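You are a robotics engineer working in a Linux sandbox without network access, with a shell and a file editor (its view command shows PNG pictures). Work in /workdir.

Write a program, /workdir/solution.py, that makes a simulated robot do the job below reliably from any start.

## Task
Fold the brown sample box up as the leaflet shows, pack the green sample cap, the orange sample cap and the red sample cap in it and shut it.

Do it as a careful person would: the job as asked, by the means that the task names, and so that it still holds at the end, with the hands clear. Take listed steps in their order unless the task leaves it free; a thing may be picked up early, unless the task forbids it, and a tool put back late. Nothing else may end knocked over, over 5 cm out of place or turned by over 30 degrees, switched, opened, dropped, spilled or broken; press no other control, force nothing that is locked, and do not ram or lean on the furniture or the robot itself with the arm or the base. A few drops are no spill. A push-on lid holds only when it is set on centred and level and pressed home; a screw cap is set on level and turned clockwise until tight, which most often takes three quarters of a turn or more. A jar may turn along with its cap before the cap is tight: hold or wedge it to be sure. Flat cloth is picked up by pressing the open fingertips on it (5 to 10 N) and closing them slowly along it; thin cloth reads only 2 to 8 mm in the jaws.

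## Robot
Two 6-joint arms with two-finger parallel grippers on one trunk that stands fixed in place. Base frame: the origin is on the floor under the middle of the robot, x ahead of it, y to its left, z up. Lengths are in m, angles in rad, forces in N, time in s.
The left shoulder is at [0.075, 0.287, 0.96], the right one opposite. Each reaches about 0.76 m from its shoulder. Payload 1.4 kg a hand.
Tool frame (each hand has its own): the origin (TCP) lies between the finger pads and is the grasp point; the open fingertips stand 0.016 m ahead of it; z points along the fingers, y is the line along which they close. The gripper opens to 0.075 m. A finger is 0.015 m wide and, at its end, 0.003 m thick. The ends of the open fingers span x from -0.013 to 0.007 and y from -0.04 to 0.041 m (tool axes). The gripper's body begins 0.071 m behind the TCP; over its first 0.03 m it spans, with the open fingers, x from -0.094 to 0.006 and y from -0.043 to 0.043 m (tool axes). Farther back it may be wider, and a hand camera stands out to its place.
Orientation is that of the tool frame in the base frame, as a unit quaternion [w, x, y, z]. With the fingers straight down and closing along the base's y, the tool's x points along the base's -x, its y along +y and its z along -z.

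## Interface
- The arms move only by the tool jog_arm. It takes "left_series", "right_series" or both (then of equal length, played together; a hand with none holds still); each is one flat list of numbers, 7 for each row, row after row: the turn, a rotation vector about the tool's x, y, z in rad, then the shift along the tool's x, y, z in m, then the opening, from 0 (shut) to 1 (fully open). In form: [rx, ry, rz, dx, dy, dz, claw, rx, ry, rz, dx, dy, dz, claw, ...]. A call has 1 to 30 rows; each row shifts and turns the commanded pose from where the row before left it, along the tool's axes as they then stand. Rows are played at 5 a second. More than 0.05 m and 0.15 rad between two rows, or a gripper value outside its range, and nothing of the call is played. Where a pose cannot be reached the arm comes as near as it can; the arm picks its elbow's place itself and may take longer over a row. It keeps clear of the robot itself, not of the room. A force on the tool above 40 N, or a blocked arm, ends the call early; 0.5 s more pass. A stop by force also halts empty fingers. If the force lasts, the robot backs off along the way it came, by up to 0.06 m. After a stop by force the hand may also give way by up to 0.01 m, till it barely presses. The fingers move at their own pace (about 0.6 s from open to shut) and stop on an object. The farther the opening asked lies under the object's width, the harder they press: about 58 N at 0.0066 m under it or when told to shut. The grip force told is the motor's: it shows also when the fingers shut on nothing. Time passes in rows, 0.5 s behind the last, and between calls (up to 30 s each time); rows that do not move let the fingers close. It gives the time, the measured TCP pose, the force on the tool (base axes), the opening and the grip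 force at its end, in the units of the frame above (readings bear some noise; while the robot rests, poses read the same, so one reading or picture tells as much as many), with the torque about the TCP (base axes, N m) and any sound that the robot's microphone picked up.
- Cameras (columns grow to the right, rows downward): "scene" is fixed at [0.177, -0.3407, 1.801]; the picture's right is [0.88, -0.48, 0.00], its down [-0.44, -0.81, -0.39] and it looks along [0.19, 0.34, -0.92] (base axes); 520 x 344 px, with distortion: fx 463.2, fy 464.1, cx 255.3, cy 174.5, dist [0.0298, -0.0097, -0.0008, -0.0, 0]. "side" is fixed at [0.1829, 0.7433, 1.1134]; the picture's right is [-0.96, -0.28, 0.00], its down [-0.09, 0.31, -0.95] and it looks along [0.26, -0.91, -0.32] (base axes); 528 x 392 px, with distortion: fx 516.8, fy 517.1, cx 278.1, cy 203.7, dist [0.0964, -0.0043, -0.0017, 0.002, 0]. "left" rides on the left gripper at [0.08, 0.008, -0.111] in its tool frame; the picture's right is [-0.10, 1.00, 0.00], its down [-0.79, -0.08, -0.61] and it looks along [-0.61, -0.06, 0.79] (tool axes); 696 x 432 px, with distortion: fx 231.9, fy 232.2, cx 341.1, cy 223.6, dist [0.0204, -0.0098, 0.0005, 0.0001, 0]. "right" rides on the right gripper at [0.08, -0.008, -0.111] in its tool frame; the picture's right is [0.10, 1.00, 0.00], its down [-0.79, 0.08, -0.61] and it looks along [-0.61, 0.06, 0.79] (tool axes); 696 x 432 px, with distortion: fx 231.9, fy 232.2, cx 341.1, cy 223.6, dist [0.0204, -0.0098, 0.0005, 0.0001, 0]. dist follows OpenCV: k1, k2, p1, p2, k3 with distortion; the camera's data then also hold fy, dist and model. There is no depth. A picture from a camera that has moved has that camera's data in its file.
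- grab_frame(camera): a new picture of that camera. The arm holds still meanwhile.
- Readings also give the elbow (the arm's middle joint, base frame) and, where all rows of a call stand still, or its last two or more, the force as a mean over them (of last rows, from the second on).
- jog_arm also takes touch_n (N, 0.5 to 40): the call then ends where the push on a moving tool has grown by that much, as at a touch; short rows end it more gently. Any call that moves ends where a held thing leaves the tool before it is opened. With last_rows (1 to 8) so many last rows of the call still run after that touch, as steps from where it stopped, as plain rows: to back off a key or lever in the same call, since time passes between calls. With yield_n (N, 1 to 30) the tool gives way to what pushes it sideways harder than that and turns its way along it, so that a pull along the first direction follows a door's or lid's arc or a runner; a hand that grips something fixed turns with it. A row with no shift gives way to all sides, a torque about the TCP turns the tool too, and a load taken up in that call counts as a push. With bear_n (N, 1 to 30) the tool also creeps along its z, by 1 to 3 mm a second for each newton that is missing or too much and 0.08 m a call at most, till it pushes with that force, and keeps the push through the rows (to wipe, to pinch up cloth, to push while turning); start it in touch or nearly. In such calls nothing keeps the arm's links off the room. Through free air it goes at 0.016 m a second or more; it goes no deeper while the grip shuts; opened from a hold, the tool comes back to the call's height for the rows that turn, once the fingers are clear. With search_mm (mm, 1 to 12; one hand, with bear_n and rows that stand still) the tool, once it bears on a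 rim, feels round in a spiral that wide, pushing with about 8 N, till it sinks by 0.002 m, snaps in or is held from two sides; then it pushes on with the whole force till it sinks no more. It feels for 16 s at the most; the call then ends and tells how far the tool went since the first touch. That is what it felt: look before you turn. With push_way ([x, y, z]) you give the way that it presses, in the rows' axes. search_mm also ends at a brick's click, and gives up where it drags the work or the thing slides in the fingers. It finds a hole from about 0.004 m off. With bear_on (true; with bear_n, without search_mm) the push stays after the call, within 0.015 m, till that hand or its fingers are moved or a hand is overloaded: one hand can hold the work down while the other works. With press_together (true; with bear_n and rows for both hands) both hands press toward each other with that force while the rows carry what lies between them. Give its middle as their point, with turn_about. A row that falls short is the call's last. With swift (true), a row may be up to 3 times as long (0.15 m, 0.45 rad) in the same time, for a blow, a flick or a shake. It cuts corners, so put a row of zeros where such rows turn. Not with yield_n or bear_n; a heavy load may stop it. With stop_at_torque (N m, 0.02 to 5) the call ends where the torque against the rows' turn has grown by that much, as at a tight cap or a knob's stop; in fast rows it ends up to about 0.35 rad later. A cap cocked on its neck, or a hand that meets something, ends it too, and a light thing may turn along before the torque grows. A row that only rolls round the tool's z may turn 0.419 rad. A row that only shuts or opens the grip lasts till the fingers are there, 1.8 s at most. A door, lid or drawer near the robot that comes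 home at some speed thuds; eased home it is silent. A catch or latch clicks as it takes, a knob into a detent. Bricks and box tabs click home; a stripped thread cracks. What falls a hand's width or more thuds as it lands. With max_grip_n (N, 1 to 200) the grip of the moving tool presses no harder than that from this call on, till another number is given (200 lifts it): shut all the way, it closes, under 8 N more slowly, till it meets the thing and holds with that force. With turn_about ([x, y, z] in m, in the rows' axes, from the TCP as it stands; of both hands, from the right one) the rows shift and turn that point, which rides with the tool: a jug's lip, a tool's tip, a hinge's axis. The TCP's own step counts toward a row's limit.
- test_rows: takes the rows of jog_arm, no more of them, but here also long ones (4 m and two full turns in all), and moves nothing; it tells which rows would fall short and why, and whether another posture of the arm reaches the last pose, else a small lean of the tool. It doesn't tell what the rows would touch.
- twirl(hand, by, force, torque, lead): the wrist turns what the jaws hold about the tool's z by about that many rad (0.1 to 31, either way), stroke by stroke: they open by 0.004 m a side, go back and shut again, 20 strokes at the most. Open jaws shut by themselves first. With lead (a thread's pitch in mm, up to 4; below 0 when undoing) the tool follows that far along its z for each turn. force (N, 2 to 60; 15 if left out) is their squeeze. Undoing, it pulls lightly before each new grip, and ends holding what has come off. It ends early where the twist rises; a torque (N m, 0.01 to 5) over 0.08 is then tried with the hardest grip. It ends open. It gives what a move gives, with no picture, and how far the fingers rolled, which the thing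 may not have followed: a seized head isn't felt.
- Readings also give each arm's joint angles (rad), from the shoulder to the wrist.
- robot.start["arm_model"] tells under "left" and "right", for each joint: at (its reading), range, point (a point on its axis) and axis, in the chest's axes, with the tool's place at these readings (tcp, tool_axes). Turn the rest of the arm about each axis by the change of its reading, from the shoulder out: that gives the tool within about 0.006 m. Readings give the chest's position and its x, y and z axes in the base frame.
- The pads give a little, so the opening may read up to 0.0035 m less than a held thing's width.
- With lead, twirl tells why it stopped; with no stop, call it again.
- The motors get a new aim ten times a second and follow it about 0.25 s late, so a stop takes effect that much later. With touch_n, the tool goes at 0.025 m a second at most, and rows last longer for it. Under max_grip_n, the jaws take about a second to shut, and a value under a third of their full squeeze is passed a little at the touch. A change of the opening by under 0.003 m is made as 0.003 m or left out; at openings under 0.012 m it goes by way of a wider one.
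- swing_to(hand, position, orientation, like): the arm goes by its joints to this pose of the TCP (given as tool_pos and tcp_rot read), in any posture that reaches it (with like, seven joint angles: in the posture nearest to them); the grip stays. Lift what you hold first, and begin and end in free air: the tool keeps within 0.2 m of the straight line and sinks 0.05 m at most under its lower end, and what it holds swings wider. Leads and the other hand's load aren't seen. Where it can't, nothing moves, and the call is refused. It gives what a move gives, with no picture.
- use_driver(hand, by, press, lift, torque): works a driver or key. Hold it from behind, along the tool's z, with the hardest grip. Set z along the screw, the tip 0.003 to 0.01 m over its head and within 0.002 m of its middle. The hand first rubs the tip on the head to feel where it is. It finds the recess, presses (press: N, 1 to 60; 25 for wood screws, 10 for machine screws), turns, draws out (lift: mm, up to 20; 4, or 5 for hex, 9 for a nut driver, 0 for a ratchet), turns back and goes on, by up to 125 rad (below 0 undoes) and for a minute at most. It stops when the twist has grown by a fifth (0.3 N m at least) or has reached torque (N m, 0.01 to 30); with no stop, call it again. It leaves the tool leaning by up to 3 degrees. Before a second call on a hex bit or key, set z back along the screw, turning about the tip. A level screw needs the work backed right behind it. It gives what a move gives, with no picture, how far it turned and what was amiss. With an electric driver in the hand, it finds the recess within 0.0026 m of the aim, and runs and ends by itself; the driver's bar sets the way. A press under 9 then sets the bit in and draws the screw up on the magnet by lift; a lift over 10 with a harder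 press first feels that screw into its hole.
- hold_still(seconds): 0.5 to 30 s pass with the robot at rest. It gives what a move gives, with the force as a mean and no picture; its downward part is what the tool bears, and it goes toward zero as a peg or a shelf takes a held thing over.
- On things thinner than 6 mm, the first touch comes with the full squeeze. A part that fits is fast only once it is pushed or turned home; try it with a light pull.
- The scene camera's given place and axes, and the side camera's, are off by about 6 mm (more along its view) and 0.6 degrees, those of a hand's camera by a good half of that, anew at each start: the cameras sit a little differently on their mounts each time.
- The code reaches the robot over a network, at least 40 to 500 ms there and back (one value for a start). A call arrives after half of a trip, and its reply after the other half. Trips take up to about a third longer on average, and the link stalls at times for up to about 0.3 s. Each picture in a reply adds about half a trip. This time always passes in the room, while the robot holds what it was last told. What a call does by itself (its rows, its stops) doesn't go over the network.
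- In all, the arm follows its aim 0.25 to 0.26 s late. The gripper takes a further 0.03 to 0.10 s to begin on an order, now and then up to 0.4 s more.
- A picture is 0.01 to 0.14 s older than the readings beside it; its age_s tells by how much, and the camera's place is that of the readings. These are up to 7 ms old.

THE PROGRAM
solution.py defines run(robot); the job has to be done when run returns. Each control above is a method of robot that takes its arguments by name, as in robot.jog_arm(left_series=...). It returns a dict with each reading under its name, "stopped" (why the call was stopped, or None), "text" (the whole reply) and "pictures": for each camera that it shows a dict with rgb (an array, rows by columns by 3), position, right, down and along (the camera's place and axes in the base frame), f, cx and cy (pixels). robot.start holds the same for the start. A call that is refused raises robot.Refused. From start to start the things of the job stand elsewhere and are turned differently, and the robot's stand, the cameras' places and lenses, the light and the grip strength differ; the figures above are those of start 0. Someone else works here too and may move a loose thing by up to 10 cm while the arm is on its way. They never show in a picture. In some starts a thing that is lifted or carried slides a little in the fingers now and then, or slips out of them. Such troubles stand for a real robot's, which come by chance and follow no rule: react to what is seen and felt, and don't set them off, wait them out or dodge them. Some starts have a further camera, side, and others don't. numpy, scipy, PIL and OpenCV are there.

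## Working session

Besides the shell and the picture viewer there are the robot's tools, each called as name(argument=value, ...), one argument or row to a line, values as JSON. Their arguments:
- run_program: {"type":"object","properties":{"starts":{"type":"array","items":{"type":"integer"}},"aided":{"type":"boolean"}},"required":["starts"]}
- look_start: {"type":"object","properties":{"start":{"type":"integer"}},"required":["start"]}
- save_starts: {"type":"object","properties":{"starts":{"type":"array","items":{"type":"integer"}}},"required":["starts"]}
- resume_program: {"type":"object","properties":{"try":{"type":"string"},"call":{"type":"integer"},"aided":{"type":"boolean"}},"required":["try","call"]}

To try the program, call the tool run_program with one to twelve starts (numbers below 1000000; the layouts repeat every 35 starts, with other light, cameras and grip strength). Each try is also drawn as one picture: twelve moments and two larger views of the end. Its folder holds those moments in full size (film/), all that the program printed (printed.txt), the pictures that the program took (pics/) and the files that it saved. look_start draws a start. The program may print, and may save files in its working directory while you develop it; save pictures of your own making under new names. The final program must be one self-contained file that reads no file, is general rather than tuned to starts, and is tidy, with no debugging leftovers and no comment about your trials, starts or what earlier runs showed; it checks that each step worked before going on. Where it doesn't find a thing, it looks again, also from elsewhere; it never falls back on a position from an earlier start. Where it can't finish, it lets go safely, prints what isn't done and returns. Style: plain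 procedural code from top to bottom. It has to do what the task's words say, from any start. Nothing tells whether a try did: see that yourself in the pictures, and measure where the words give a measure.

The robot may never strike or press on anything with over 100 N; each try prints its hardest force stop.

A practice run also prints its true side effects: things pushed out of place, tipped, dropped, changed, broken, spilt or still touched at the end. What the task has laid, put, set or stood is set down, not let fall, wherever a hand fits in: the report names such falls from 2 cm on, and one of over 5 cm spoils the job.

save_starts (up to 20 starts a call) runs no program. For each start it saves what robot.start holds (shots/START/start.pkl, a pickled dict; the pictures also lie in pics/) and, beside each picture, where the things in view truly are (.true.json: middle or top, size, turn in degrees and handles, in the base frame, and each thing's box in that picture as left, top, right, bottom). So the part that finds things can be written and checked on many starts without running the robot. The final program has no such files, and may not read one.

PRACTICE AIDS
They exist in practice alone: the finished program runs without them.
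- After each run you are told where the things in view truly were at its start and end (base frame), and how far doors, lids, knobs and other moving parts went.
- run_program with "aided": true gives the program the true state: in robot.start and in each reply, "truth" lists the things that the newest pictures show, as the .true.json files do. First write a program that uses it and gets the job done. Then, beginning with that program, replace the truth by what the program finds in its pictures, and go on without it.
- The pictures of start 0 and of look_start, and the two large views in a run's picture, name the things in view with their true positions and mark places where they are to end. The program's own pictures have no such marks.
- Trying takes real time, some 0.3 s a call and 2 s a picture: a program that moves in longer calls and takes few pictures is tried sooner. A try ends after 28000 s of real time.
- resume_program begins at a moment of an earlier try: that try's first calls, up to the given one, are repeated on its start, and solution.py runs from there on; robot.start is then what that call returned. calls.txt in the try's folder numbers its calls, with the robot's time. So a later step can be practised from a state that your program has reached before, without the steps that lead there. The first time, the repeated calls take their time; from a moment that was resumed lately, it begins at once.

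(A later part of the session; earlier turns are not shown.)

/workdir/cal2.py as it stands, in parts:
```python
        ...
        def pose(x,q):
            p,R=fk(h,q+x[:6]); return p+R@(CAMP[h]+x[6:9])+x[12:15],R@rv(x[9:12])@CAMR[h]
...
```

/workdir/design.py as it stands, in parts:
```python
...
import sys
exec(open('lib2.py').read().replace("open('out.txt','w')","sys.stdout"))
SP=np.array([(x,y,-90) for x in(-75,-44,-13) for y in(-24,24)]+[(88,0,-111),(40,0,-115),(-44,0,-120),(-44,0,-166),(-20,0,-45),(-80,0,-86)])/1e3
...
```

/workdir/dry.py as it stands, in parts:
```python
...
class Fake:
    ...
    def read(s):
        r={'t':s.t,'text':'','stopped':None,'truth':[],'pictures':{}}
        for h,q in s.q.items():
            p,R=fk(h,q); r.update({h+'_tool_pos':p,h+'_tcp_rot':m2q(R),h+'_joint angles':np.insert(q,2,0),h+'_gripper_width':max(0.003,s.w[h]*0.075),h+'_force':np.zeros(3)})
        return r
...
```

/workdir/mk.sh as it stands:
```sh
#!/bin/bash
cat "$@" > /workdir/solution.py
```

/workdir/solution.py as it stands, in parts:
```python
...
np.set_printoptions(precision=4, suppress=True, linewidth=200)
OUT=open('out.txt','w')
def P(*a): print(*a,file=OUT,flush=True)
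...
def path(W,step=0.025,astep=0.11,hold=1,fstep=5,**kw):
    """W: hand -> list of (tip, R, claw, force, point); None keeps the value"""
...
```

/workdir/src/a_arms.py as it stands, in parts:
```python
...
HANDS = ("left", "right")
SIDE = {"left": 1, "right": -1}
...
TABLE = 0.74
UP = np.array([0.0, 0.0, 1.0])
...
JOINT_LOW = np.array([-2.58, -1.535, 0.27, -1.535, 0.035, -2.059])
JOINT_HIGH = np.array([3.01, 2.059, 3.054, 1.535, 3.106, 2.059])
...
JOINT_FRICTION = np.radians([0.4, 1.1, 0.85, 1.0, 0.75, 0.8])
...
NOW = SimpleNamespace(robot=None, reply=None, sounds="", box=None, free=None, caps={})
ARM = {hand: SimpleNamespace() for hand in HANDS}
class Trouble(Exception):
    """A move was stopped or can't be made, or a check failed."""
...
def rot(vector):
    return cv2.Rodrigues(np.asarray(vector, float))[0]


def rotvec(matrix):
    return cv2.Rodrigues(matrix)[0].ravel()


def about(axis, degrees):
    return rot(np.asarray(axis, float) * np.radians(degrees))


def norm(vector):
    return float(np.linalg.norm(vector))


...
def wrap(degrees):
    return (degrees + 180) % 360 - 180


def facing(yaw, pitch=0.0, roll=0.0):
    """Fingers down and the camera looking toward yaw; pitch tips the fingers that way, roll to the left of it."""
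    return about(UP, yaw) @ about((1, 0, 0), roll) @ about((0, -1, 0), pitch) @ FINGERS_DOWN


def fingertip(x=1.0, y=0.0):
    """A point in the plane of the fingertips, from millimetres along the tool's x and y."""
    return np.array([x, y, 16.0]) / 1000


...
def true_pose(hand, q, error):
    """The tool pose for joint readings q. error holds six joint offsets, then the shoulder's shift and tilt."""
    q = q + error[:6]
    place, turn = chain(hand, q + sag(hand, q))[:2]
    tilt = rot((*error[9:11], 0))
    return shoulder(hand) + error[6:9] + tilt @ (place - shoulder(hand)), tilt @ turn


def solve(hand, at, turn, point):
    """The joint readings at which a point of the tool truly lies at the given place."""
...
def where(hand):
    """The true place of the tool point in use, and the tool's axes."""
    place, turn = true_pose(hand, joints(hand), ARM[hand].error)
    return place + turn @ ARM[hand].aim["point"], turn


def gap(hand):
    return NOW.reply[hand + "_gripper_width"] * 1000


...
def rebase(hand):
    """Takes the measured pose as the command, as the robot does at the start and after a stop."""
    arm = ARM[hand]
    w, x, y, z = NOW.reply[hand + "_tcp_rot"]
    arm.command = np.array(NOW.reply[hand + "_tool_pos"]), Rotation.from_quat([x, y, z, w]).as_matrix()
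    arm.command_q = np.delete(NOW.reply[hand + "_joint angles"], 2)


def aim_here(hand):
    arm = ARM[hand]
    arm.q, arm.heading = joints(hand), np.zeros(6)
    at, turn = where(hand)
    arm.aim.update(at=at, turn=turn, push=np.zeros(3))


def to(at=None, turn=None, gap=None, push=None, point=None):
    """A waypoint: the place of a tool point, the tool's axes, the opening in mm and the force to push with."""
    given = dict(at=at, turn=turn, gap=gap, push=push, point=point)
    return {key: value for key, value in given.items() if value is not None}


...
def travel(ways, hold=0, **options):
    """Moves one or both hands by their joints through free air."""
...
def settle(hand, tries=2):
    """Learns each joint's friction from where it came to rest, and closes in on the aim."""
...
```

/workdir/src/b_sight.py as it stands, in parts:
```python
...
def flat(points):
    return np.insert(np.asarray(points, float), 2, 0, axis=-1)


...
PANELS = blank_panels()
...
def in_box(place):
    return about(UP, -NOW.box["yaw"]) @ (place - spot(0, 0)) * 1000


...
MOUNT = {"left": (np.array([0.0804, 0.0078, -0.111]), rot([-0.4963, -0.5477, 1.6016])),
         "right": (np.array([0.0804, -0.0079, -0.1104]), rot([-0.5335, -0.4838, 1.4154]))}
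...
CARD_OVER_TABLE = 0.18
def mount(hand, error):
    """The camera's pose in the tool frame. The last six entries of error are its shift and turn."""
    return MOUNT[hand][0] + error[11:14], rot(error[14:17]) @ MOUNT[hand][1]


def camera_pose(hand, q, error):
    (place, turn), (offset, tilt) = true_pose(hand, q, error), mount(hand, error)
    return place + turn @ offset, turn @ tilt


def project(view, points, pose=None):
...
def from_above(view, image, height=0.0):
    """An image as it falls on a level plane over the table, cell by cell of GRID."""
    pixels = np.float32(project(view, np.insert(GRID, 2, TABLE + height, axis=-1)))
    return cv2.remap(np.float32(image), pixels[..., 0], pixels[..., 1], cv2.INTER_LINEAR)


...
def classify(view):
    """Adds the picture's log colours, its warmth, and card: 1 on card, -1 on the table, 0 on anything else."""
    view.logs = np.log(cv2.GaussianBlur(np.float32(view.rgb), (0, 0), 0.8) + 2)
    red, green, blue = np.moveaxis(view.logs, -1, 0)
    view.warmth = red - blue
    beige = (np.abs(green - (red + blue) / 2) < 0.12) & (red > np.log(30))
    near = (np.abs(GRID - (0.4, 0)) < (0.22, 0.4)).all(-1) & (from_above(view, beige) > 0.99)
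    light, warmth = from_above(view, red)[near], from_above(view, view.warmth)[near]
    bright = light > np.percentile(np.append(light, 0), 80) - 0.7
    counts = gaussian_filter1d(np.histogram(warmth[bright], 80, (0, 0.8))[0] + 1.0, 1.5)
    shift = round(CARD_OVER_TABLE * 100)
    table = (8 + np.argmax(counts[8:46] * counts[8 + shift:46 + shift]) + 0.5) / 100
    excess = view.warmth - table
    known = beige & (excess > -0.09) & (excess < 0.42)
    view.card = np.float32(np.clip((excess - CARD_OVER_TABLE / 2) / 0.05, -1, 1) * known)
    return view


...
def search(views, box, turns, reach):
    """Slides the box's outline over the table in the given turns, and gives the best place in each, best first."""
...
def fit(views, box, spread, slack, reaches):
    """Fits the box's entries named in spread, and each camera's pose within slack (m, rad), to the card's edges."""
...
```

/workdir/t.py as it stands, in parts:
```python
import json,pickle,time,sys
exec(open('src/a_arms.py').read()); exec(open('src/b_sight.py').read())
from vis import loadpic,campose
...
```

View /workdir/v/m.png

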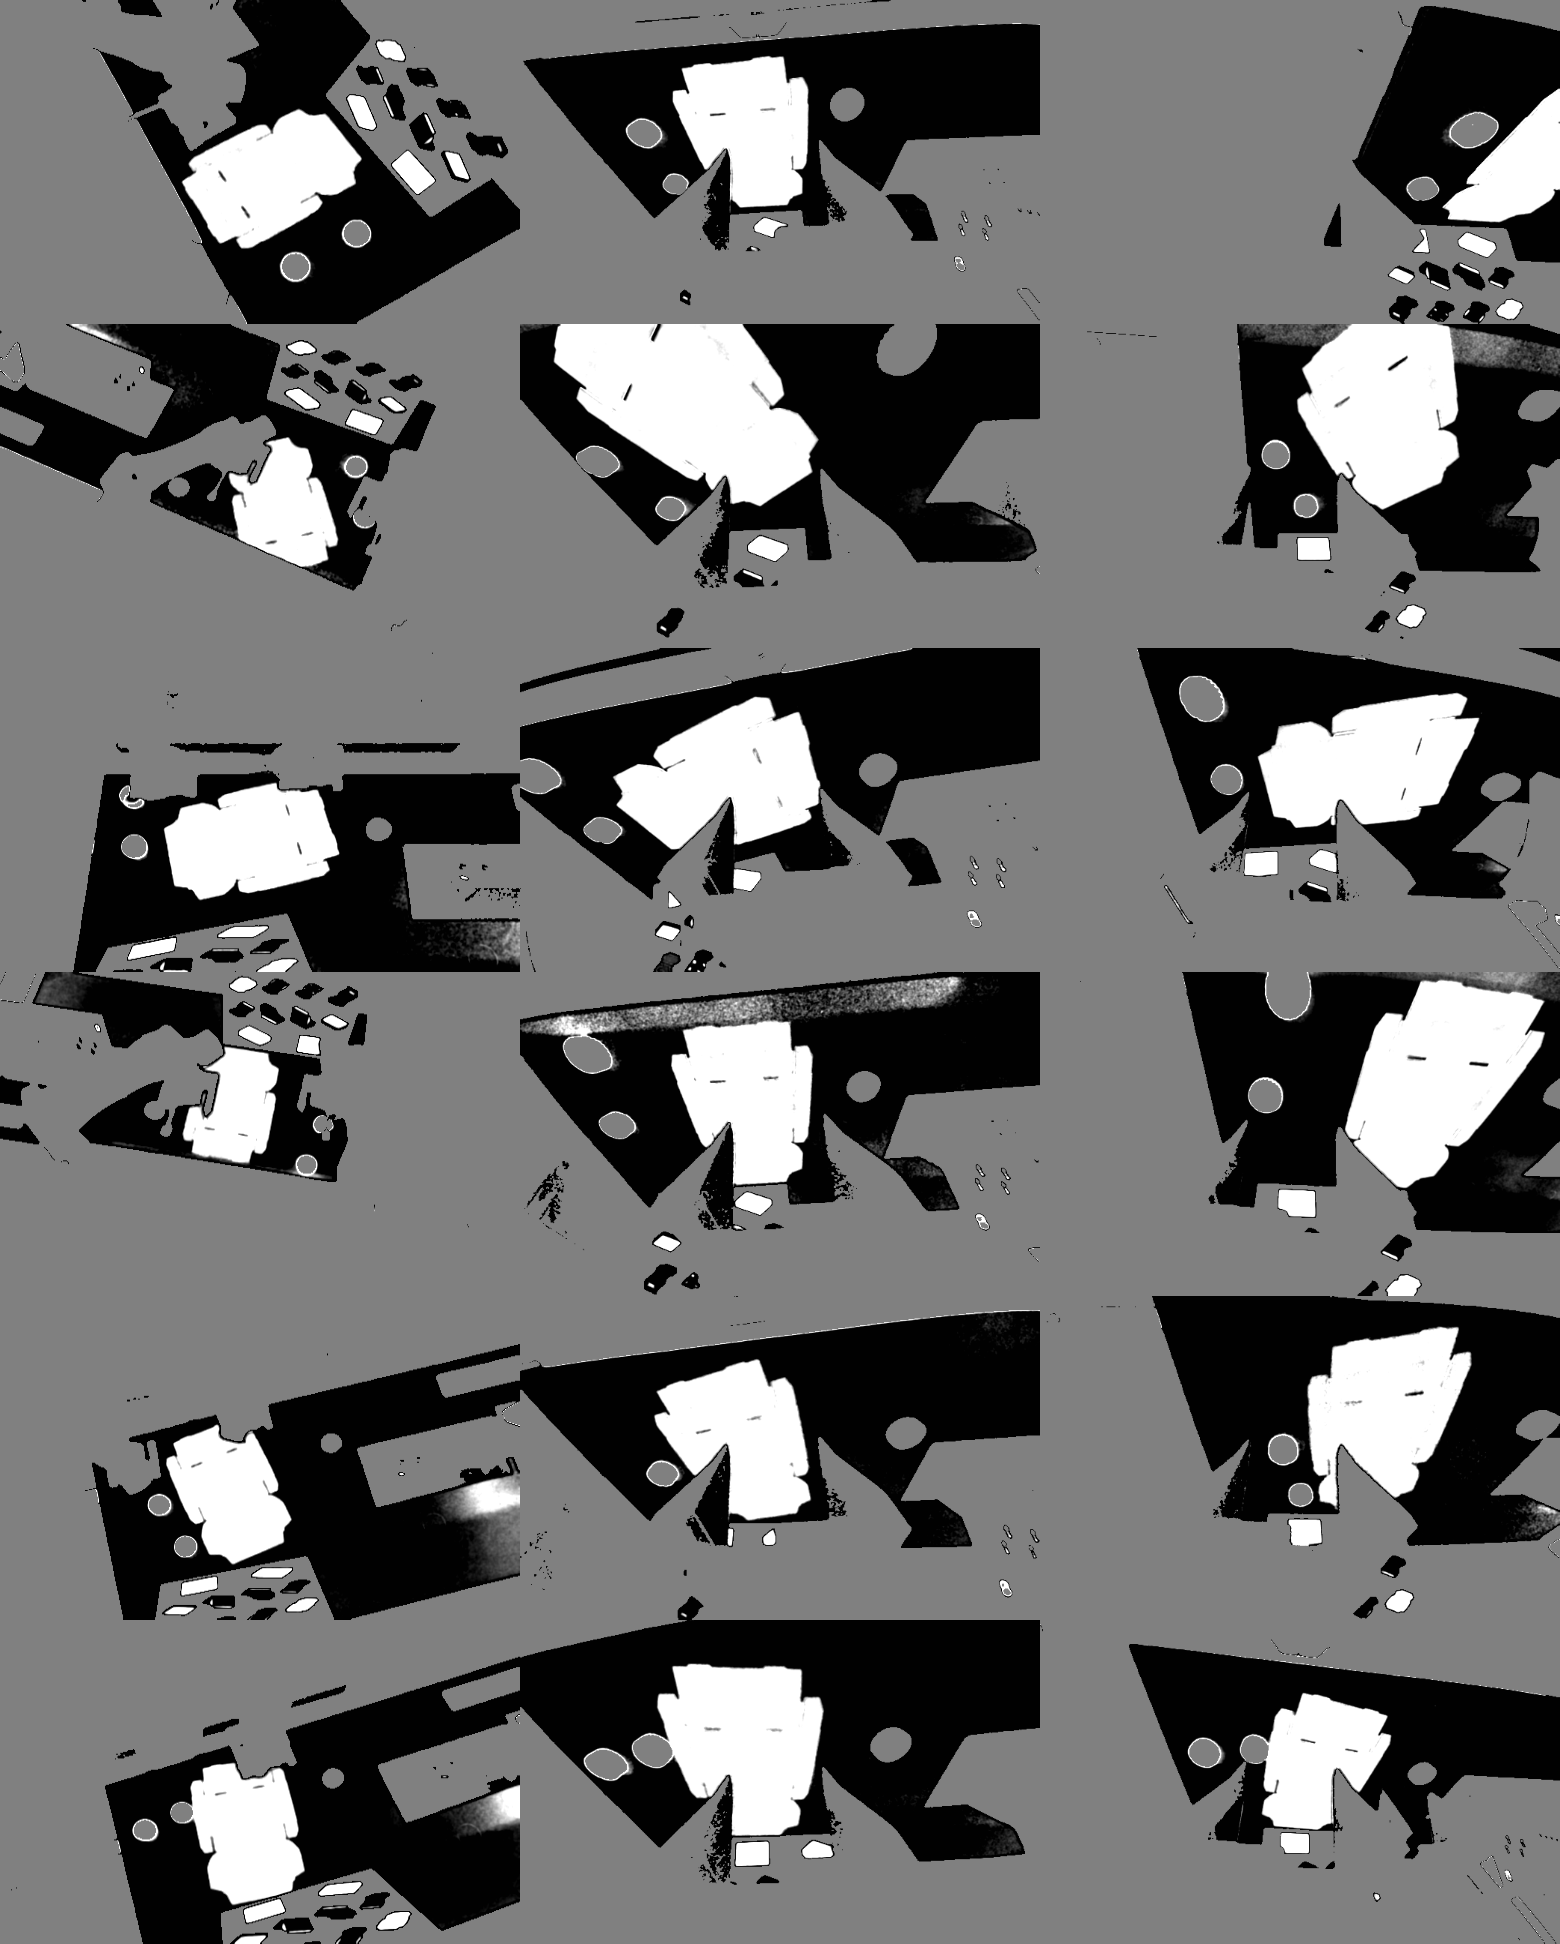

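```bash
cd /workdir; python3 - <<'E'
s=open('src/b_sight.py').read()
s=s.replace("""    bright = light > np.percentile(np.append(light, 0), 80) - 0.7
    counts = gaussian_filter1d(np.histogram(warmth[bright], 80, (0, 0.8))[0] + 1.0, 1.5)
""","""    view.light = red - np.percentile(np.append(light, 0), 80)
    bright = from_above(view, view.light)[near] > -0.7
    counts = gaussian_filter1d(np.histogram(warmth[bright], 80, (0, 0.8))[0] + 1.0, 1.5)
""")
s=s.replace("""    known = beige & (excess > -0.09) & (excess < 0.42)
""","""    known = beige & (excess > -0.09) & (excess < 0.42) & ((view.light > -1) | (excess > CARD_OVER_TABLE))
""")
open('src/b_sight.py','w').write(s)
E
cat > src/c_setup.py <<'E'

# ---------------------------------------------------------------- calibration

# x, y toward the hand's own side, height, then yaw, pitch and roll toward the other side
CALIBRATION_POSES = ((0.36, 0.14, 0.20, 0, 8, 12), (0.36, 0.24, 0.13, 75, 15, 0), (0.38, 0.17, 0.09, 0, 12, 50),
                     (0.45, 0.08, 0.11, 10, 28, 0), (0.40, -0.02, 0.10, 10, 22, -45), (0.36, 0.02, 0.10, -55, 0, 12),
                     (0.29, 0.06, 0.10, 20, 0, 0))
ARM_DOUBT = np.repeat([0.04, 0.006, 0.014, 0.003, 0.006], [6, 3, 2, 3, 3])
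FINGER_APEXES = np.array([(0.0065, -0.0395, 0.016), (0.0065, 0.0395, 0.016)])


def resting(hand):
    return to(np.array([0.29, 0.29 * SIDE[hand], 0.91]), facing(0))


def rest(*hands):
    away = [hand for hand in hands if norm(ARM[hand].aim["at"] - resting(hand)["at"]) > 0.02]
    if away:
        travel({hand: resting(hand) for hand in away})


def find_apexes(view):
    """Where the two open fingertips end in a hand camera's picture; not a number where the background is dark."""
    apexes = np.full((2, 2), np.nan)
    for k, (column, line) in enumerate(np.int32(project(view, FINGER_APEXES, MOUNT[view.camera]))):
        patch = np.float32(view.rgb[line - 16:line + 16, column - 20:column + 20, 0])
        patch = cv2.resize(cv2.GaussianBlur(patch, (0, 0), 0.6), None, fx=4, fy=4, interpolation=cv2.INTER_CUBIC)
        dark, light = np.percentile(patch, 2), np.median(patch[:40])
        labels = cv2.connectedComponents(np.uint8(patch < (dark + light) / 2))[1]
        lines, columns = np.nonzero(labels == np.bincount(labels[-1], minlength=2)[1:].argmax() + 1)
        if light > 2 * dark and len(lines) and lines.min() > 8:
            apexes[k] = column - 20.375 + columns[lines < lines.min() + 4].mean() / 4, line - 16.5 + lines.min() / 4
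    return apexes


def fit_arms(views, box):
    """Fits both arms' errors to the camera poses seen against the blank. Gives the worst view's misfit."""
    middle = np.array([box["x"], box["y"], TABLE])
    noise = np.diag(np.repeat([0.0005, 0.002], 3) ** 2)
    weights = [np.linalg.cholesky(np.linalg.inv(view.doubt + noise)).T for view in views]
    apexes = {view.camera: (view, np.ma.median(np.ma.masked_invalid(
        [other.apexes for other in views if other.camera == view.camera]), axis=0)) for view in views}
    scales = np.r_[ARM_DOUBT, ARM_DOUBT, 0.03, 0.03, 0.1]

    def misses(x):
        x = x * scales
        errors, shift, turn = dict(zip(HANDS, x[:34].reshape(2, 17))), flat(x[34:36]), rot(x[36] * UP)
        parts = []
        for view, weight in zip(views, weights):
            place, axes = camera_pose(view.camera, view.q, errors[view.camera])
            seen_place, seen_axes = middle + shift + turn @ (view.seen[0] - middle), turn @ view.seen[1]
            parts.append(weight @ np.r_[place - seen_place, rotvec(axes @ seen_axes.T)])
        for hand, (view, pixels) in apexes.items():
            parts.append(np.ma.filled(project(view, FINGER_APEXES, mount(hand, errors[hand])) - pixels, 0).ravel() / 0.6)
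        return np.concatenate(parts + [x / scales])

    result = least_squares(misses, np.zeros(len(scales)), loss="soft_l1", f_scale=2, ftol=1e-4)
    x = result.x * scales
    for hand, error in zip(HANDS, x[:34].reshape(2, 17)):
        ARM[hand].error = error
        aim_here(hand)
    for view in views:
        view.pose = camera_pose(view.camera, view.q, ARM[view.camera].error)
    NOW.box = {**box, "x": box["x"] + x[34], "y": box["y"] + x[35], "yaw": box["yaw"] + np.degrees(x[36])}
    return np.sqrt((result.fun[:6 * len(views)].reshape(-1, 6) ** 2).mean(1)).max()


def sight_blank(view, box):
    """Adds to a view the pose that its camera must have if the flat blank lies as box says."""
    near = search([view], box, np.arange(-9, 10, 3), 0.08)[0]
    turn = about(UP, box["yaw"] - near["yaw"])
    place = flat([box["x"], box["y"]]) + turn @ (view.pose[0] - flat([near["x"], near["y"]]))
    result = fit([SimpleNamespace(**{**vars(view), "pose": (place, turn @ view.pose[1])})], box, {}, (0.015, 0.06),
                 (20, 14, 9, 6, 4, 3))
    view.seen, view.doubt, view.apexes = result.poses[0], result.doubt * 2, find_apexes(view)
    return result.hits > 60 and result.share > 0.75


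def calibrate():
    """Finds the flat blank and looks at it from many postures with each hand."""
    for _ in range(3):
        travel({hand: dict(resting(hand), gap=75) for hand in HANDS}, hold=3)
        overview = [take_view(camera) for camera in ("scene", *HANDS)]
        blank = {"x": 0.4, "y": 0.0, "yaw": 0.0, **dict.fromkeys(PANELS, 0.0)}
        blank = search(overview, blank, np.arange(0, 360, 6), 0.35)[0]
        views = []
        for hand in HANDS:
            s = SIDE[hand]
            for x, y, height, yaw, pitch, roll in CALIBRATION_POSES:
                travel({hand: to(np.array([x, s * y, TABLE + height]), facing(-s * yaw, pitch, -s * roll))}, hold=4)
                settle(hand, tries=0)
                view = take_view(hand)
                if sight_blank(view, blank):
                    views.append(view)
                    if len(views) == 1 or views[-2].camera != hand:
                        fit_arms(views, blank)
            travel({hand: to(np.array([0.3, s * 0.15, 0.9]), facing(0))})
            rest(hand)
        if all(sum(view.camera == hand for view in views) >= 5 for hand in HANDS) and fit_arms(views, blank) < 3:
            for view in overview[1:]:
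                view.pose = camera_pose(view.camera, view.q, ARM[view.camera].error)
            return overview + views
    raise Trouble("the flat box wasn't seen well enough to calibrate the arms")

E
cat > src/z_run.py <<'E'

def begin(robot):
    NOW.robot, NOW.reply = robot, robot.start
    for hand, arm in ARM.items():
        arm.error, arm.friction = np.zeros(17), np.array([JOINT_FRICTION, JOINT_FRICTION])
        arm.aim = dict(gap=gap(hand), point=fingertip())
        rebase(hand)
        aim_here(hand)

E
cat > src/dbg.py <<'E'

# ======================= development hooks (never in the final file)
import sys, pickle, time, traceback, copy, os
np.set_printoptions(precision=4, suppress=True, linewidth=250)
OUT=open('out.txt','w')
def P(*a): print(*a,file=OUT,flush=True)
NAMES={'left side':'left side','right side':'right side','left front ear':'left front ear','right front ear':'right front ear','left back ear':'left back ear','right back ear':'right back ear','front wall':'front','wall top':'top','inner wall':'inner','back wall':'back','lid':'lid','lid flap':'flap','left lid wing':'left wing','right lid wing':'right wing'}
SH={'left side':'LS','right side':'RS','left front ear':'LFE','right front ear':'RFE','left back ear':'LBE','right back ear':'RBE','front':'FW','top':'WT','inner':'IW','back':'BW','lid':'lid','flap':'LF','left wing':'LW','right wing':'RW'}
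PIV={'front wall':(-66.7,0),'back wall':(66.6,0),'left side':(0,101.5),'right side':(0,-101.5)}
DB=SimpleNamespace(truth={},calls=0,n=0,t0=time.time(),off=np.zeros(3),last='',save=True,base='')
def truth_of(T):
    A=[];Bb=[];d={}
    for t in T:
        n=t['name'][17:]
        if t['name']=='brown sample box': A.append((0,0));Bb.append(t['centre'][:2]); d['z']=t['centre'][2]*1e3-741; d['tilt']=t['tilt']
        if n in PIV: A.append(PIV[n]);Bb.append(t['pivot'][:2])
        if n in NAMES and 'now' in t: d[NAMES[n]]=t['now']
    if len(A)>1:
        A=np.array(A)/1e3;Bb=np.array(Bb); a=A-A.mean(0);b=Bb-Bb.mean(0)
        y=np.degrees(np.arctan2((a[:,0]*b[:,1]-a[:,1]*b[:,0]).sum(),(a*b).sum())); c=Bb.mean(0)-about(UP,y)[:2,:2]@A.mean(0); d.update(x=c[0],y=c[1],yaw=y)
    caps=[t['centre'] for t in T if t['name']=='sample cap']
    if caps: d['caps']=caps
    return d
class Spy:
    def __init__(s,r): s.r=r; s.start=r.start; s.Refused=r.Refused
    def __getattr__(s,k):
        f=getattr(s.r,k)
        def g(**kw):
            r=f(**kw); DB.calls+=1; DB.prev=dict(DB.truth); DB.truth.update(truth_of(r.get('truth',[])))
            extra=[l for l in r['text'].split('\n') if l.strip() and not l.startswith(('left_','right_','t:','chest','left joints','right joints','stops so far'))]
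            if (extra or r['stopped']) and k!='grab_frame': P('  !!',r['t'],[e[:200] for e in extra])
            return r
        return g
def angles(d,ref=None,tol=1.5): return ' '.join(f'{SH[n]}{d[n]:.0f}' for n in SH if n in d and abs(d[n]-(ref or {}).get(n,0))>tol)
def caller():
    f=sys._getframe(2)
    while f.f_code.co_name in ('play','move','go','travel','servo','settle','_play','<lambda>'): f=f.f_back
    return f'{f.f_code.co_name}:{f.f_lineno-f.f_code.co_firstlineno}'
def true_in_box():
    T=DB.truth
    if not NOW.box or 'x' not in T: return ''
    p=in_box(np.array([T['x']+DB.off[0],T['y']+DB.off[1],0])); return f" box[{p[0]:.0f} {p[1]:.0f} {wrap(T['yaw']+DB.off[2]-NOW.box['yaw']):.1f}]"+(f" z{T['z']:.0f} tilt{T['tilt']}" if T.get('tilt') or T.get('z',0)>1.5 else '')
_play=play
def play(targets,**kw):
    try: _play(targets,**kw)
    finally:
        s=f"{caller():16s} t{NOW.reply['t']:.0f}"; v=lambda a: '['+' '.join(f'{x:.0f}' for x in a)+']'
        for h in targets:
            p=where(h)[0]; F=np.array(NOW.reply.get(h+'_mean force',NOW.reply[h+'_force']))
            if NOW.box: s+=f" {h[0]}{v(in_box(p))} e{v(in_box(p)-in_box(ARM[h].aim['at']))} w{gap(h):.0f} F{v(about(UP,-NOW.box['yaw'])@F)}"
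        P(s,angles(DB.truth,NOW.box)+true_in_box())
_take_view=take_view
def take_view(c):
    v=_take_view(c); DB.n+=1; v.n=DB.n
    if DB.save:
        os.makedirs('views',exist_ok=True)
        pickle.dump(dict({k:x for k,x in vars(v).items() if k not in('logs','warmth','card','light')},truth=dict(DB.truth),box=copy.deepcopy(NOW.box),t=NOW.reply['t'],off=DB.off),open(f'views/{DB.n:03d}.pkl','wb'))
    return v
_sight_blank=sight_blank
def sight_blank(view,box):
    ok=_sight_blank(view,box); P('sight',view.camera,ok,np.round((view.seen[0]-view.pose[0])*1e3,1),np.round(np.degrees(rotvec(view.seen[1]@view.pose[1].T)),2),np.round(view.apexes.ravel(),1)); return ok
_fit_arms=fit_arms
def fit_arms(views,box):
    t=time.time(); r=_fit_arms(views,box); T=DB.truth
    if 'x' in T: DB.off=np.array([NOW.box['x']-T['x'],NOW.box['y']-T['y'],wrap(NOW.box['yaw']-T['yaw'])])
    P('fit_arms',len(views),round(r,2),'off',np.round(DB.off*[1e3,1e3,1],1),f'{time.time()-t:.1f}s')
    if len(views)>9:
        for h in HANDS: e=ARM[h].error; P('  ',h,np.round(np.degrees(e[:6]),1),np.round(e[6:9]*1e3,1),np.round(np.degrees(e[9:11]),1),np.round(e[11:14]*1e3,1),np.round(np.degrees(e[14:]),2))
        tr=rot(np.radians(NOW.box['yaw']-box['yaw'])*UP); E=[]
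        for v in views:
            p=flat([NOW.box['x'],NOW.box['y']])+tr@(v.seen[0]-flat([box['x'],box['y']])); w=rotvec(tr@v.seen[1]@v.pose[1].T); tcp=true_pose(v.camera,v.q,ARM[v.camera].error)[0]
            E.append(np.r_[(p-v.pose[0]+np.cross(w,tcp-p))*1e3,np.degrees(w)])
        P('   rms at tcp',np.round(np.sqrt(np.mean(np.square(E),0)),2),'max',np.round(np.abs(E).max(0),2))
    return r
E
cat > exp/f1.py <<'E'
def run(robot):
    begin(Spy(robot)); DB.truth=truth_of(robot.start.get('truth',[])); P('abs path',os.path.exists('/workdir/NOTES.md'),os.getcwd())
    try:
        V=calibrate()
        pickle.dump(([{k:x for k,x in vars(v).items() if k not in('logs','warmth','card','light')} for v in V],NOW.box,DB.truth),open('cal.pkl','wb'))
    except Exception: P(traceback.format_exc())
    P('real',time.time()-DB.t0)
E
./mk.sh src/a_arms.py src/b_sight.py src/c_setup.py src/z_run.py src/dbg.py exp/f1.py; cat > t2.py <<'E'
exec(open('solution.py').read().replace("open('out.txt','w')","sys.stdout"))
for h in HANDS:
    ARM[h].error=np.zeros(17); s=SIDE[h]
    for x, y, height, yaw, pitch, roll in CALIBRATION_POSES:
        try:
            q=solve(h,np.array([x, s * y, TABLE + height]), facing(-s * yaw, pitch, -s * roll),fingertip()); p,R=camera_pose(h,q,np.zeros(17))
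            print(h,np.round(np.degrees(q)),np.round(np.degrees(np.minimum(q-JOINT_LOW,JOINT_HIGH-q).min())),p,R[:,2])
        except Trouble as e: print(e)
E
python3 t2.py
```

```text
left [21. 12. 97. 59. 82. 22.] 29.0 [0.2637 0.1715 1.0506] [ 0.7133 -0.2038 -0.6706]
left [ 11.   9. 116.  49.  76. -64.] 39.0 [0.3392 0.3479 0.9721] [ 0.1474 -0.7816 -0.6061]
left [ -2.  24. 125.  15.  40.  10.] 38.0 [0.2759 0.2575 0.8933] [ 0.7603 -0.534  -0.3699]
left [ 32.  27. 100.  27. 100.  19.] 61.0 [0.3236 0.1102 0.9249] [ 0.8849 -0.2169 -0.4122]
the left arm can't reach [ 0.393 -0.03   0.851]
left [ 37.  24. 106.  38.  90.  92.] 26.0 [ 0.2866 -0.0255  0.9626] [ 0.5321  0.3712 -0.761 ]
left [43. 27. 99. 53. 90. 23.] 35.0 [0.2181 0.0945 0.967 ] [ 0.552  -0.2647 -0.7907]
right [21. 12. 97. 59. 82. 22.] 29.0 [ 0.2638 -0.1715  1.05  ] [ 0.7133  0.2035 -0.6707]
right [ 11.   9. 116.  49.  76. -64.] 39.0 [ 0.3393 -0.3477  0.9715] [ 0.1476  0.7815 -0.6062]
right [ -2.  24. 125.  15.  40.  10.] 38.0 [ 0.2761 -0.2571  0.8928] [ 0.7603  0.5339 -0.3701]
right [ 32.  27. 100.  27. 100.  19.] 61.0 [ 0.3239 -0.1103  0.9243] [ 0.8849  0.2166 -0.4123]
the right arm can't reach [0.393 0.03  0.851]
right [ 37.  24. 106.  38.  90.  92.] 26.0 [0.2866 0.0255 0.962 ] [ 0.5319 -0.3713 -0.7611]
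right [43. 27. 99. 53. 90. 23.] 35.0 [ 0.2181 -0.0946  0.9664] [ 0.552   0.2644 -0.7908]
```

```bash
cd /workdir; sed -i 's/(0.40, -0.02, 0.10, 10, 22, -45)/(0.35, 0.05, 0.10, 10, 25, -35)/' src/c_setup.py; ./mk.sh src/a_arms.py src/b_sight.py src/c_setup.py src/z_run.py src/dbg.py exp/f1.py; python3 t2.py | head -7
```

```text
left [21. 12. 97. 59. 82. 22.] 29.0 [0.2637 0.1715 1.0506] [ 0.7133 -0.2038 -0.6706]
left [ 11.   9. 116.  49.  76. -64.] 39.0 [0.3392 0.3479 0.9721] [ 0.1474 -0.7816 -0.6061]
left [ -2.  24. 125.  15.  40.  10.] 38.0 [0.2759 0.2575 0.8933] [ 0.7603 -0.534  -0.3699]
left [ 32.  27. 100.  27. 100.  19.] 61.0 [0.3236 0.1102 0.9249] [ 0.8849 -0.2169 -0.4122]
left [ 56.  41.  84.  61. 132.  40.] 27.0 [0.2193 0.032  0.9113] [ 0.9101  0.0571 -0.4105]
left [ 37.  24. 106.  38.  90.  92.] 26.0 [ 0.2866 -0.0255  0.9626] [ 0.5321  0.3712 -0.761 ]
left [43. 27. 99. 53. 90. 23.] 35.0 [0.2181 0.0945 0.967 ] [ 0.552  -0.2647 -0.7907]
```

run_program(
  starts=[1,7,12,29],
  aided=true,
)

```text
start 1: the program ran to its end; ended at 3 s after 2 calls; force stops 0; side effects: none; picture: runs/058_start1/film.png
truly, at the start (base frame, m): brown sample box middle [0.289, -0.057, 0.741], turned -52.0 degrees; sample cap middle [0.25, 0.273, 0.753], turned -121.0 degrees; brown sample box inside top [0.29, -0.056, 0.743], turned -52.0 degrees; sample cap middle [0.534, -0.185, 0.753], turned -130.0 degrees; sample cap middle [0.391, -0.27, 0.753], turned 176.0 degrees; brown sample box left back ear middle [0.282, 0.093, 0.741], turned to 0.0 degrees (shut 90.0, open 0.0); brown sample box left lid wing middle [0.355, 0.138, 0.741], turned to 0.0 degrees (shut 90.0, open 0.0); brown sample box back wall middle [0.358, -0.003, 0.741], turned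 to -0.0 degrees (shut 90.0, open 0.0); brown sample box left side middle [0.214, 0.039, 0.741], turned to 0.0 degrees (shut 90.0, open 0.0); brown sample box lid middle [0.422, 0.048, 0.741], turned to -0.0 degrees (shut 90.0, open 0.0); brown sample box lid flap middle [0.483, 0.096, 0.741], turned to 0.0 degrees (shut 90.0, open 0.0); brown sample box right front ear middle [0.294, -0.207, 0.741], turned to 0.0 degrees (shut 90.0, open 0.0); brown sample box right side middle [0.364, -0.153, 0.741], turned to 0.0 degrees (shut 90.0, open 0.0); brown sample box left front ear middle [0.144, -0.016, 0.741], turned to -0.0 degrees (shut 90.0, open 0.0); brown sample box right lid wing middle [0.493, -0.039, 0.741], turned to 0.0 degrees (shut 90.0, open 0.0); brown sample box front wall middle [0.22, -0.111, 0.741], turned to -0.0 degrees (shut 90.0, open 0.0)
truly, at the end (base frame, m): brown sample box middle [0.289, -0.057, 0.741], turned -52.0 degrees; sample cap middle [0.25, 0.273, 0.753], turned -121.0 degrees; brown sample box inside top [0.29, -0.056, 0.743], turned -52.0 degrees; sample cap middle [0.534, -0.185, 0.753], turned -130.0 degrees; sample cap middle [0.391, -0.27, 0.753], turned 176.0 degrees; brown sample box right front ear middle [0.294, -0.207, 0.741], turned to 0.0 degrees (shut 90.0, open 0.0); brown sample box right side middle [0.364, -0.153, 0.741], turned to 0.0 degrees (shut 90.0, open 0.0); brown sample box left lid wing middle [0.355, 0.138, 0.741], turned to 0.0 degrees (shut 90.0, open 0.0); brown sample box inner wall middle [0.183, -0.14, 0.741], turned to -0.0 degrees (shut 90.0, open 0.0); brown sample box wall top middle [0.202, -0.125, 0.741], turned to -0.0 degrees (shut 90.0, open 0.0); brown sample box front wall middle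 [0.22, -0.111, 0.741], turned to -0.0 degrees (shut 90.0, open 0.0); brown sample box left back ear middle [0.282, 0.093, 0.741], turned to 0.0 degrees (shut 90.0, open 0.0); brown sample box right back ear middle [0.432, -0.099, 0.741], turned to 0.0 degrees (shut 90.0, open 0.0); brown sample box left side middle [0.214, 0.039, 0.741], turned to 0.0 degrees (shut 90.0, open 0.0); brown sample box lid flap middle [0.483, 0.096, 0.741], turned to 0.0 degrees (shut 90.0, open 0.0); brown sample box lid middle [0.422, 0.048, 0.741], turned to -0.0 degrees (shut 90.0, open 0.0)
truly, parts that move: brown sample box left back ear turns from 90 (shut) to 0 (open) degrees: 0 at the start, 0 to 0 on the way, 0 at the end; brown sample box left lid wing turns from 90 (shut) to 0 (open) degrees: 0 at the start, 0 to 0 on the way, 0 at the end; brown sample box back wall turns from 90 (shut) to 0 (open) degrees: -0 at the start, -0 to -0 on the way, -0 at the end; brown sample box left side turns from 90 (shut) to 0 (open) degrees: 0 at the start, 0 to 0 on the way, 0 at the end; brown sample box lid turns from 90 (shut) to 0 (open) degrees: -0 at the start, -0 to -0 on the way, -0 at the end; brown sample box lid flap turns from 90 (shut) to 0 (open) degrees: 0 at the start, 0 to 0 on the way, 0 at the end; brown sample box right front ear turns from 90 (shut) to 0 (open) degrees: 0 at the start, 0 to 0 on the way, 0 at the end; brown sample box right side turns from 90 (shut) to 0 (open) degrees: 0 at the start, 0 to 0 on the way, 0 at the end

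start 7: the program ran to its end; ended at 3 s after 2 calls; force stops 0; side effects: none; picture: runs/058_start7/film.png
truly, at the start (base frame, m): brown sample box middle [0.503, 0.077, 0.741], turned -170.0 degrees; sample cap middle [0.505, 0.373, 0.753], turned 50.0 degrees; brown sample box inside top [0.503, 0.075, 0.743], turned -170.0 degrees; sample cap middle [0.359, -0.161, 0.753], turned 62.0 degrees; sample cap middle [0.453, -0.267, 0.753], turned 53.0 degrees; brown sample box right front ear middle [0.368, 0.144, 0.741], turned to -0.0 degrees (shut 90.0, open 0.0); brown sample box right lid wing middle [0.421, -0.111, 0.741], turned to 0.0 degrees (shut 90.0, open 0.0); brown sample box right back ear middle [0.397, -0.029, 0.741], turned to 0.0 degrees (shut 90.0, open 0.0); brown sample box right side middle [0.382, 0.057, 0.741], turned to 0.0 degrees (shut 90.0, open 0.0); brown sample box inner wall middle [0.48, 0.21, 0.741], turned to 0.0 degrees (shut 90.0, open 0.0); brown sample box wall top middle [0.484, 0.187, 0.741], turned to -0.0 degrees (shut 90.0, open 0.0); brown sample box front wall middle [0.488, 0.163, 0.741], turned to -0.0 degrees (shut 90.0, open 0.0); brown sample box lid middle [0.531, -0.09, 0.741], turned to -0.0 degrees (shut 90.0, open 0.0); brown sample box back wall middle [0.517, -0.009, 0.741], turned to -0.0 degrees (shut 90.0, open 0.0); brown sample box lid flap middle [0.544, -0.166, 0.741], turned to 0.0 degrees (shut 90.0, open 0.0); brown sample box left front ear middle [0.608, 0.185, 0.741], turned to -0.0 degrees (shut 90.0, open 0.0)
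truly, at the end (base frame, m): brown sample box middle [0.503, 0.077, 0.741], turned -170.0 degrees; sample cap middle [0.505, 0.373, 0.753], turned 50.0 degrees; brown sample box inside top [0.503, 0.075, 0.743], turned -170.0 degrees; sample cap middle [0.359, -0.161, 0.753], turned 62.0 degrees; sample cap middle [0.453, -0.267, 0.753], turned 53.0 degrees; brown sample box right front ear middle [0.368, 0.144, 0.741], turned to -0.0 degrees (shut 90.0, open 0.0); brown sample box inner wall middle [0.48, 0.21, 0.741], turned to 0.0 degrees (shut 90.0, open 0.0); brown sample box wall top middle [0.484, 0.187, 0.741], turned to -0.0 degrees (shut 90.0, open 0.0); brown sample box right lid wing middle [0.421, -0.111, 0.741], turned to 0.0 degrees (shut 90.0, open 0.0); brown sample box front wall middle [0.488, 0.163, 0.741], turned to -0.0 degrees (shut 90.0, open 0.0); brown sample box right side middle [0.382, 0.057, 0.741], turned to 0.0 degrees (shut 90.0, open 0.0); brown sample box lid flap middle [0.544, -0.166, 0.741], turned to 0.0 degrees (shut 90.0, open 0.0); brown sample box right back ear middle [0.397, -0.029, 0.741], turned to 0.0 degrees (shut 90.0, open 0.0); brown sample box lid middle [0.531, -0.09, 0.741], turned to -0.0 degrees (shut 90.0, open 0.0); brown sample box left front ear middle [0.608, 0.185, 0.741], turned to -0.0 degrees (shut 90.0, open 0.0); brown sample box back wall middle [0.517, -0.009, 0.741], turned to -0.0 degrees (shut 90.0, open 0.0)
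truly, parts that move: brown sample box right front ear turns from 90 (shut) to 0 (open) degrees: -0 at the start, -0 to -0 on the way, -0 at the end; brown sample box right lid wing turns from 90 (shut) to 0 (open) degrees: 0 at the start, 0 to 0 on the way, 0 at the end; brown sample box right back ear turns from 90 (shut) to 0 (open) degrees: 0 at the start, 0 to 0 on the way, 0 at the end; brown sample box right side turns from 90 (shut) to 0 (open) degrees: 0 at the start, 0 to 0 on the way, 0 at the end; brown sample box inner wall turns from 90 (shut) to 0 (open) degrees: 0 at the start, 0 to 0 on the way, 0 at the end; brown sample box wall top turns from 90 (shut) to 0 (open) degrees: -0 at the start, -0 to -0 on the way, -0 at the end; brown sample box front wall turns from 90 (shut) to 0 (open) degrees: -0 at the start, -0 to -0 on the way, -0 at the end; brown sample box lid turns from 90 (shut) to 0 (open) degrees: -0 at the start, -0 to -0 on the way, -0 at the end

start 12: the program ran to its end; ended at 4 s after 2 calls; force stops 0; side effects: none; picture: runs/058_start12/film.png
truly, at the start (base frame, m): brown sample box middle [0.417, 0.109, 0.741], turned -107.0 degrees; sample cap middle [0.418, 0.438, 0.753], turned -21.0 degrees; brown sample box inside top [0.419, 0.109, 0.743], turned -107.0 degrees; sample cap middle [0.362, -0.093, 0.753], turned 27.0 degrees; sample cap middle [0.46, -0.112, 0.753], turned -33.0 degrees; brown sample box right side middle [0.381, -0.007, 0.741], turned to 0.0 degrees (shut 90.0, open 0.0); brown sample box right front ear middle [0.296, 0.019, 0.741], turned to 0.0 degrees (shut 90.0, open 0.0); brown sample box right back ear middle [0.464, -0.033, 0.741], turned to 0.0 degrees (shut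 90.0, open 0.0); brown sample box left front ear middle [0.369, 0.252, 0.741], turned to 0.0 degrees (shut 90.0, open 0.0); brown sample box inner wall middle [0.289, 0.149, 0.741], turned to 0.0 degrees (shut 90.0, open 0.0); brown sample box wall top middle [0.311, 0.143, 0.741], turned to -0.0 degrees (shut 90.0, open 0.0); brown sample box front wall middle [0.334, 0.135, 0.741], turned to -0.0 degrees (shut 90.0, open 0.0); brown sample box left side middle [0.453, 0.226, 0.741], turned to 0.0 degrees (shut 90.0, open 0.0); brown sample box right lid wing middle [0.548, -0.049, 0.741], turned to 0.0 degrees (shut 90.0, open 0.0); brown sample box back wall middle [0.5, 0.084, 0.741], turned to -0.0 degrees (shut 90.0, open 0.0); brown sample box left back ear middle [0.536, 0.2, 0.741], turned to 0.0 degrees (shut 90.0, open 0.0)
truly, at the end (base frame, m): brown sample box middle [0.417, 0.109, 0.741], turned -107.0 degrees; sample cap middle [0.418, 0.438, 0.753], turned -21.0 degrees; brown sample box inside top [0.419, 0.109, 0.743], turned -107.0 degrees; sample cap middle [0.362, -0.093, 0.753], turned 27.0 degrees; sample cap middle [0.46, -0.112, 0.753], turned -33.0 degrees; brown sample box left front ear middle [0.369, 0.252, 0.741], turned to 0.0 degrees (shut 90.0, open 0.0); brown sample box inner wall middle [0.289, 0.149, 0.741], turned to 0.0 degrees (shut 90.0, open 0.0); brown sample box wall top middle [0.311, 0.143, 0.741], turned to -0.0 degrees (shut 90.0, open 0.0); brown sample box front wall middle [0.334, 0.135, 0.741], turned to -0.0 degrees (shut 90.0, open 0.0); brown sample box left side middle [0.453, 0.226, 0.741], turned to 0.0 degrees (shut 90.0, open 0.0); brown sample box left back ear middle [0.536, 0.2, 0.741], turned to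 0.0 degrees (shut 90.0, open 0.0); brown sample box right front ear middle [0.296, 0.019, 0.741], turned to 0.0 degrees (shut 90.0, open 0.0); brown sample box back wall middle [0.5, 0.084, 0.741], turned to -0.0 degrees (shut 90.0, open 0.0); brown sample box right side middle [0.381, -0.007, 0.741], turned to 0.0 degrees (shut 90.0, open 0.0); brown sample box right back ear middle [0.464, -0.033, 0.741], turned to 0.0 degrees (shut 90.0, open 0.0); brown sample box left lid wing middle [0.615, 0.165, 0.741], turned to 0.0 degrees (shut 90.0, open 0.0)
truly, parts that move: brown sample box right side turns from 90 (shut) to 0 (open) degrees: 0 at the start, 0 to 0 on the way, 0 at the end; brown sample box right front ear turns from 90 (shut) to 0 (open) degrees: 0 at the start, 0 to 0 on the way, 0 at the end; brown sample box right back ear turns from 90 (shut) to 0 (open) degrees: 0 at the start, 0 to 0 on the way, 0 at the end; brown sample box left front ear turns from 90 (shut) to 0 (open) degrees: 0 at the start, 0 to 0 on the way, 0 at the end; brown sample box inner wall turns from 90 (shut) to 0 (open) degrees: 0 at the start, 0 to 0 on the way, 0 at the end; brown sample box wall top turns from 90 (shut) to 0 (open) degrees: -0 at the start, -0 to -0 on the way, -0 at the end; brown sample box front wall turns from 90 (shut) to 0 (open) degrees: -0 at the start, -0 to -0 on the way, -0 at the end; brown sample box left side turns from 90 (shut) to 0 (open) degrees: 0 at the start, 0 to 0 on the way, 0 at the end

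start 29: the program ran to its end; ended at 3 s after 2 calls; force stops 0; side effects: none; picture: runs/058_start29/film.png
truly, at the start (base frame, m): brown sample box middle [0.469, -0.087, 0.741], turned -51.0 degrees; sample cap middle [0.485, 0.221, 0.753], turned 63.0 degrees; brown sample box inside top [0.47, -0.086, 0.743], turned -51.0 degrees; sample cap middle [0.321, -0.296, 0.753], turned 168.0 degrees; sample cap middle [0.43, -0.386, 0.753], turned 135.0 degrees; brown sample box left front ear middle [0.323, -0.048, 0.741], turned to 0.0 degrees (shut 90.0, open 0.0); brown sample box left side middle [0.392, 0.008, 0.741], turned to 0.0 degrees (shut 90.0, open 0.0); brown sample box inner wall middle [0.364, -0.171, 0.741], turned to 0.0 degrees (shut 90.0, open 0.0); brown sample box wall top middle [0.382, -0.157, 0.741], turned to -0.0 degrees (shut 90.0, open 0.0); brown sample box left back ear middle [0.46, 0.062, 0.741], turned to 0.0 degrees (shut 90.0, open 0.0); brown sample box front wall middle [0.401, -0.142, 0.741], turned to -0.0 degrees (shut 90.0, open 0.0); brown sample box right front ear middle [0.476, -0.238, 0.741], turned to 0.0 degrees (shut 90.0, open 0.0); brown sample box left lid wing middle [0.532, 0.108, 0.741], turned to 0.0 degrees (shut 90.0, open 0.0); brown sample box right side middle [0.545, -0.182, 0.741], turned to 0.0 degrees (shut 90.0, open 0.0); brown sample box back wall middle [0.537, -0.032, 0.741], turned to -0.0 degrees (shut 90.0, open 0.0); brown sample box lid middle [0.601, 0.019, 0.741], turned to -0.0 degrees (shut 90.0, open 0.0)
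truly, at the end (base frame, m): brown sample box middle [0.469, -0.087, 0.741], turned -51.0 degrees; sample cap middle [0.485, 0.221, 0.753], turned 63.0 degrees; brown sample box inside top [0.47, -0.086, 0.743], turned -51.0 degrees; sample cap middle [0.321, -0.296, 0.753], turned 168.0 degrees; sample cap middle [0.43, -0.386, 0.753], turned 135.0 degrees; brown sample box inner wall middle [0.364, -0.171, 0.741], turned to 0.0 degrees (shut 90.0, open 0.0); brown sample box wall top middle [0.382, -0.157, 0.741], turned to -0.0 degrees (shut 90.0, open 0.0); brown sample box front wall middle [0.401, -0.142, 0.741], turned to -0.0 degrees (shut 90.0, open 0.0); brown sample box right front ear middle [0.476, -0.238, 0.741], turned to 0.0 degrees (shut 90.0, open 0.0); brown sample box left front ear middle [0.323, -0.048, 0.741], turned to 0.0 degrees (shut 90.0, open 0.0); brown sample box right side middle [0.545, -0.182, 0.741], turned to 0.0 degrees (shut 90.0, open 0.0); brown sample box left back ear middle [0.46, 0.062, 0.741], turned to 0.0 degrees (shut 90.0, open 0.0); leaflet middle [0.554, 0.5, 0.873], turned -90.0 degrees; brown sample box left side middle [0.392, 0.008, 0.741], turned to 0.0 degrees (shut 90.0, open 0.0); brown sample box left lid wing middle [0.532, 0.108, 0.741], turned to 0.0 degrees (shut 90.0, open 0.0); brown sample box back wall middle [0.537, -0.032, 0.741], turned to -0.0 degrees (shut 90.0, open 0.0)
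truly, parts that move: brown sample box left front ear turns from 90 (shut) to 0 (open) degrees: 0 at the start, 0 to 0 on the way, 0 at the end; brown sample box left side turns from 90 (shut) to 0 (open) degrees: 0 at the start, 0 to 0 on the way, 0 at the end; brown sample box inner wall turns from 90 (shut) to 0 (open) degrees: 0 at the start, 0 to 0 on the way, 0 at the end; brown sample box wall top turns from 90 (shut) to 0 (open) degrees: -0 at the start, -0 to -0 on the way, -0 at the end; brown sample box left back ear turns from 90 (shut) to 0 (open) degrees: 0 at the start, 0 to 0 on the way, 0 at the end; brown sample box front wall turns from 90 (shut) to 0 (open) degrees: -0 at the start, -0 to -0 on the way, -0 at the end; brown sample box right front ear turns from 90 (shut) to 0 (open) degrees: 0 at the start, 0 to 0 on the way, 0 at the end; brown sample box left lid wing turns from 90 (shut) to 0 (open) degrees: 0 at the start, 0 to 0 on the way, 0 at the end
```

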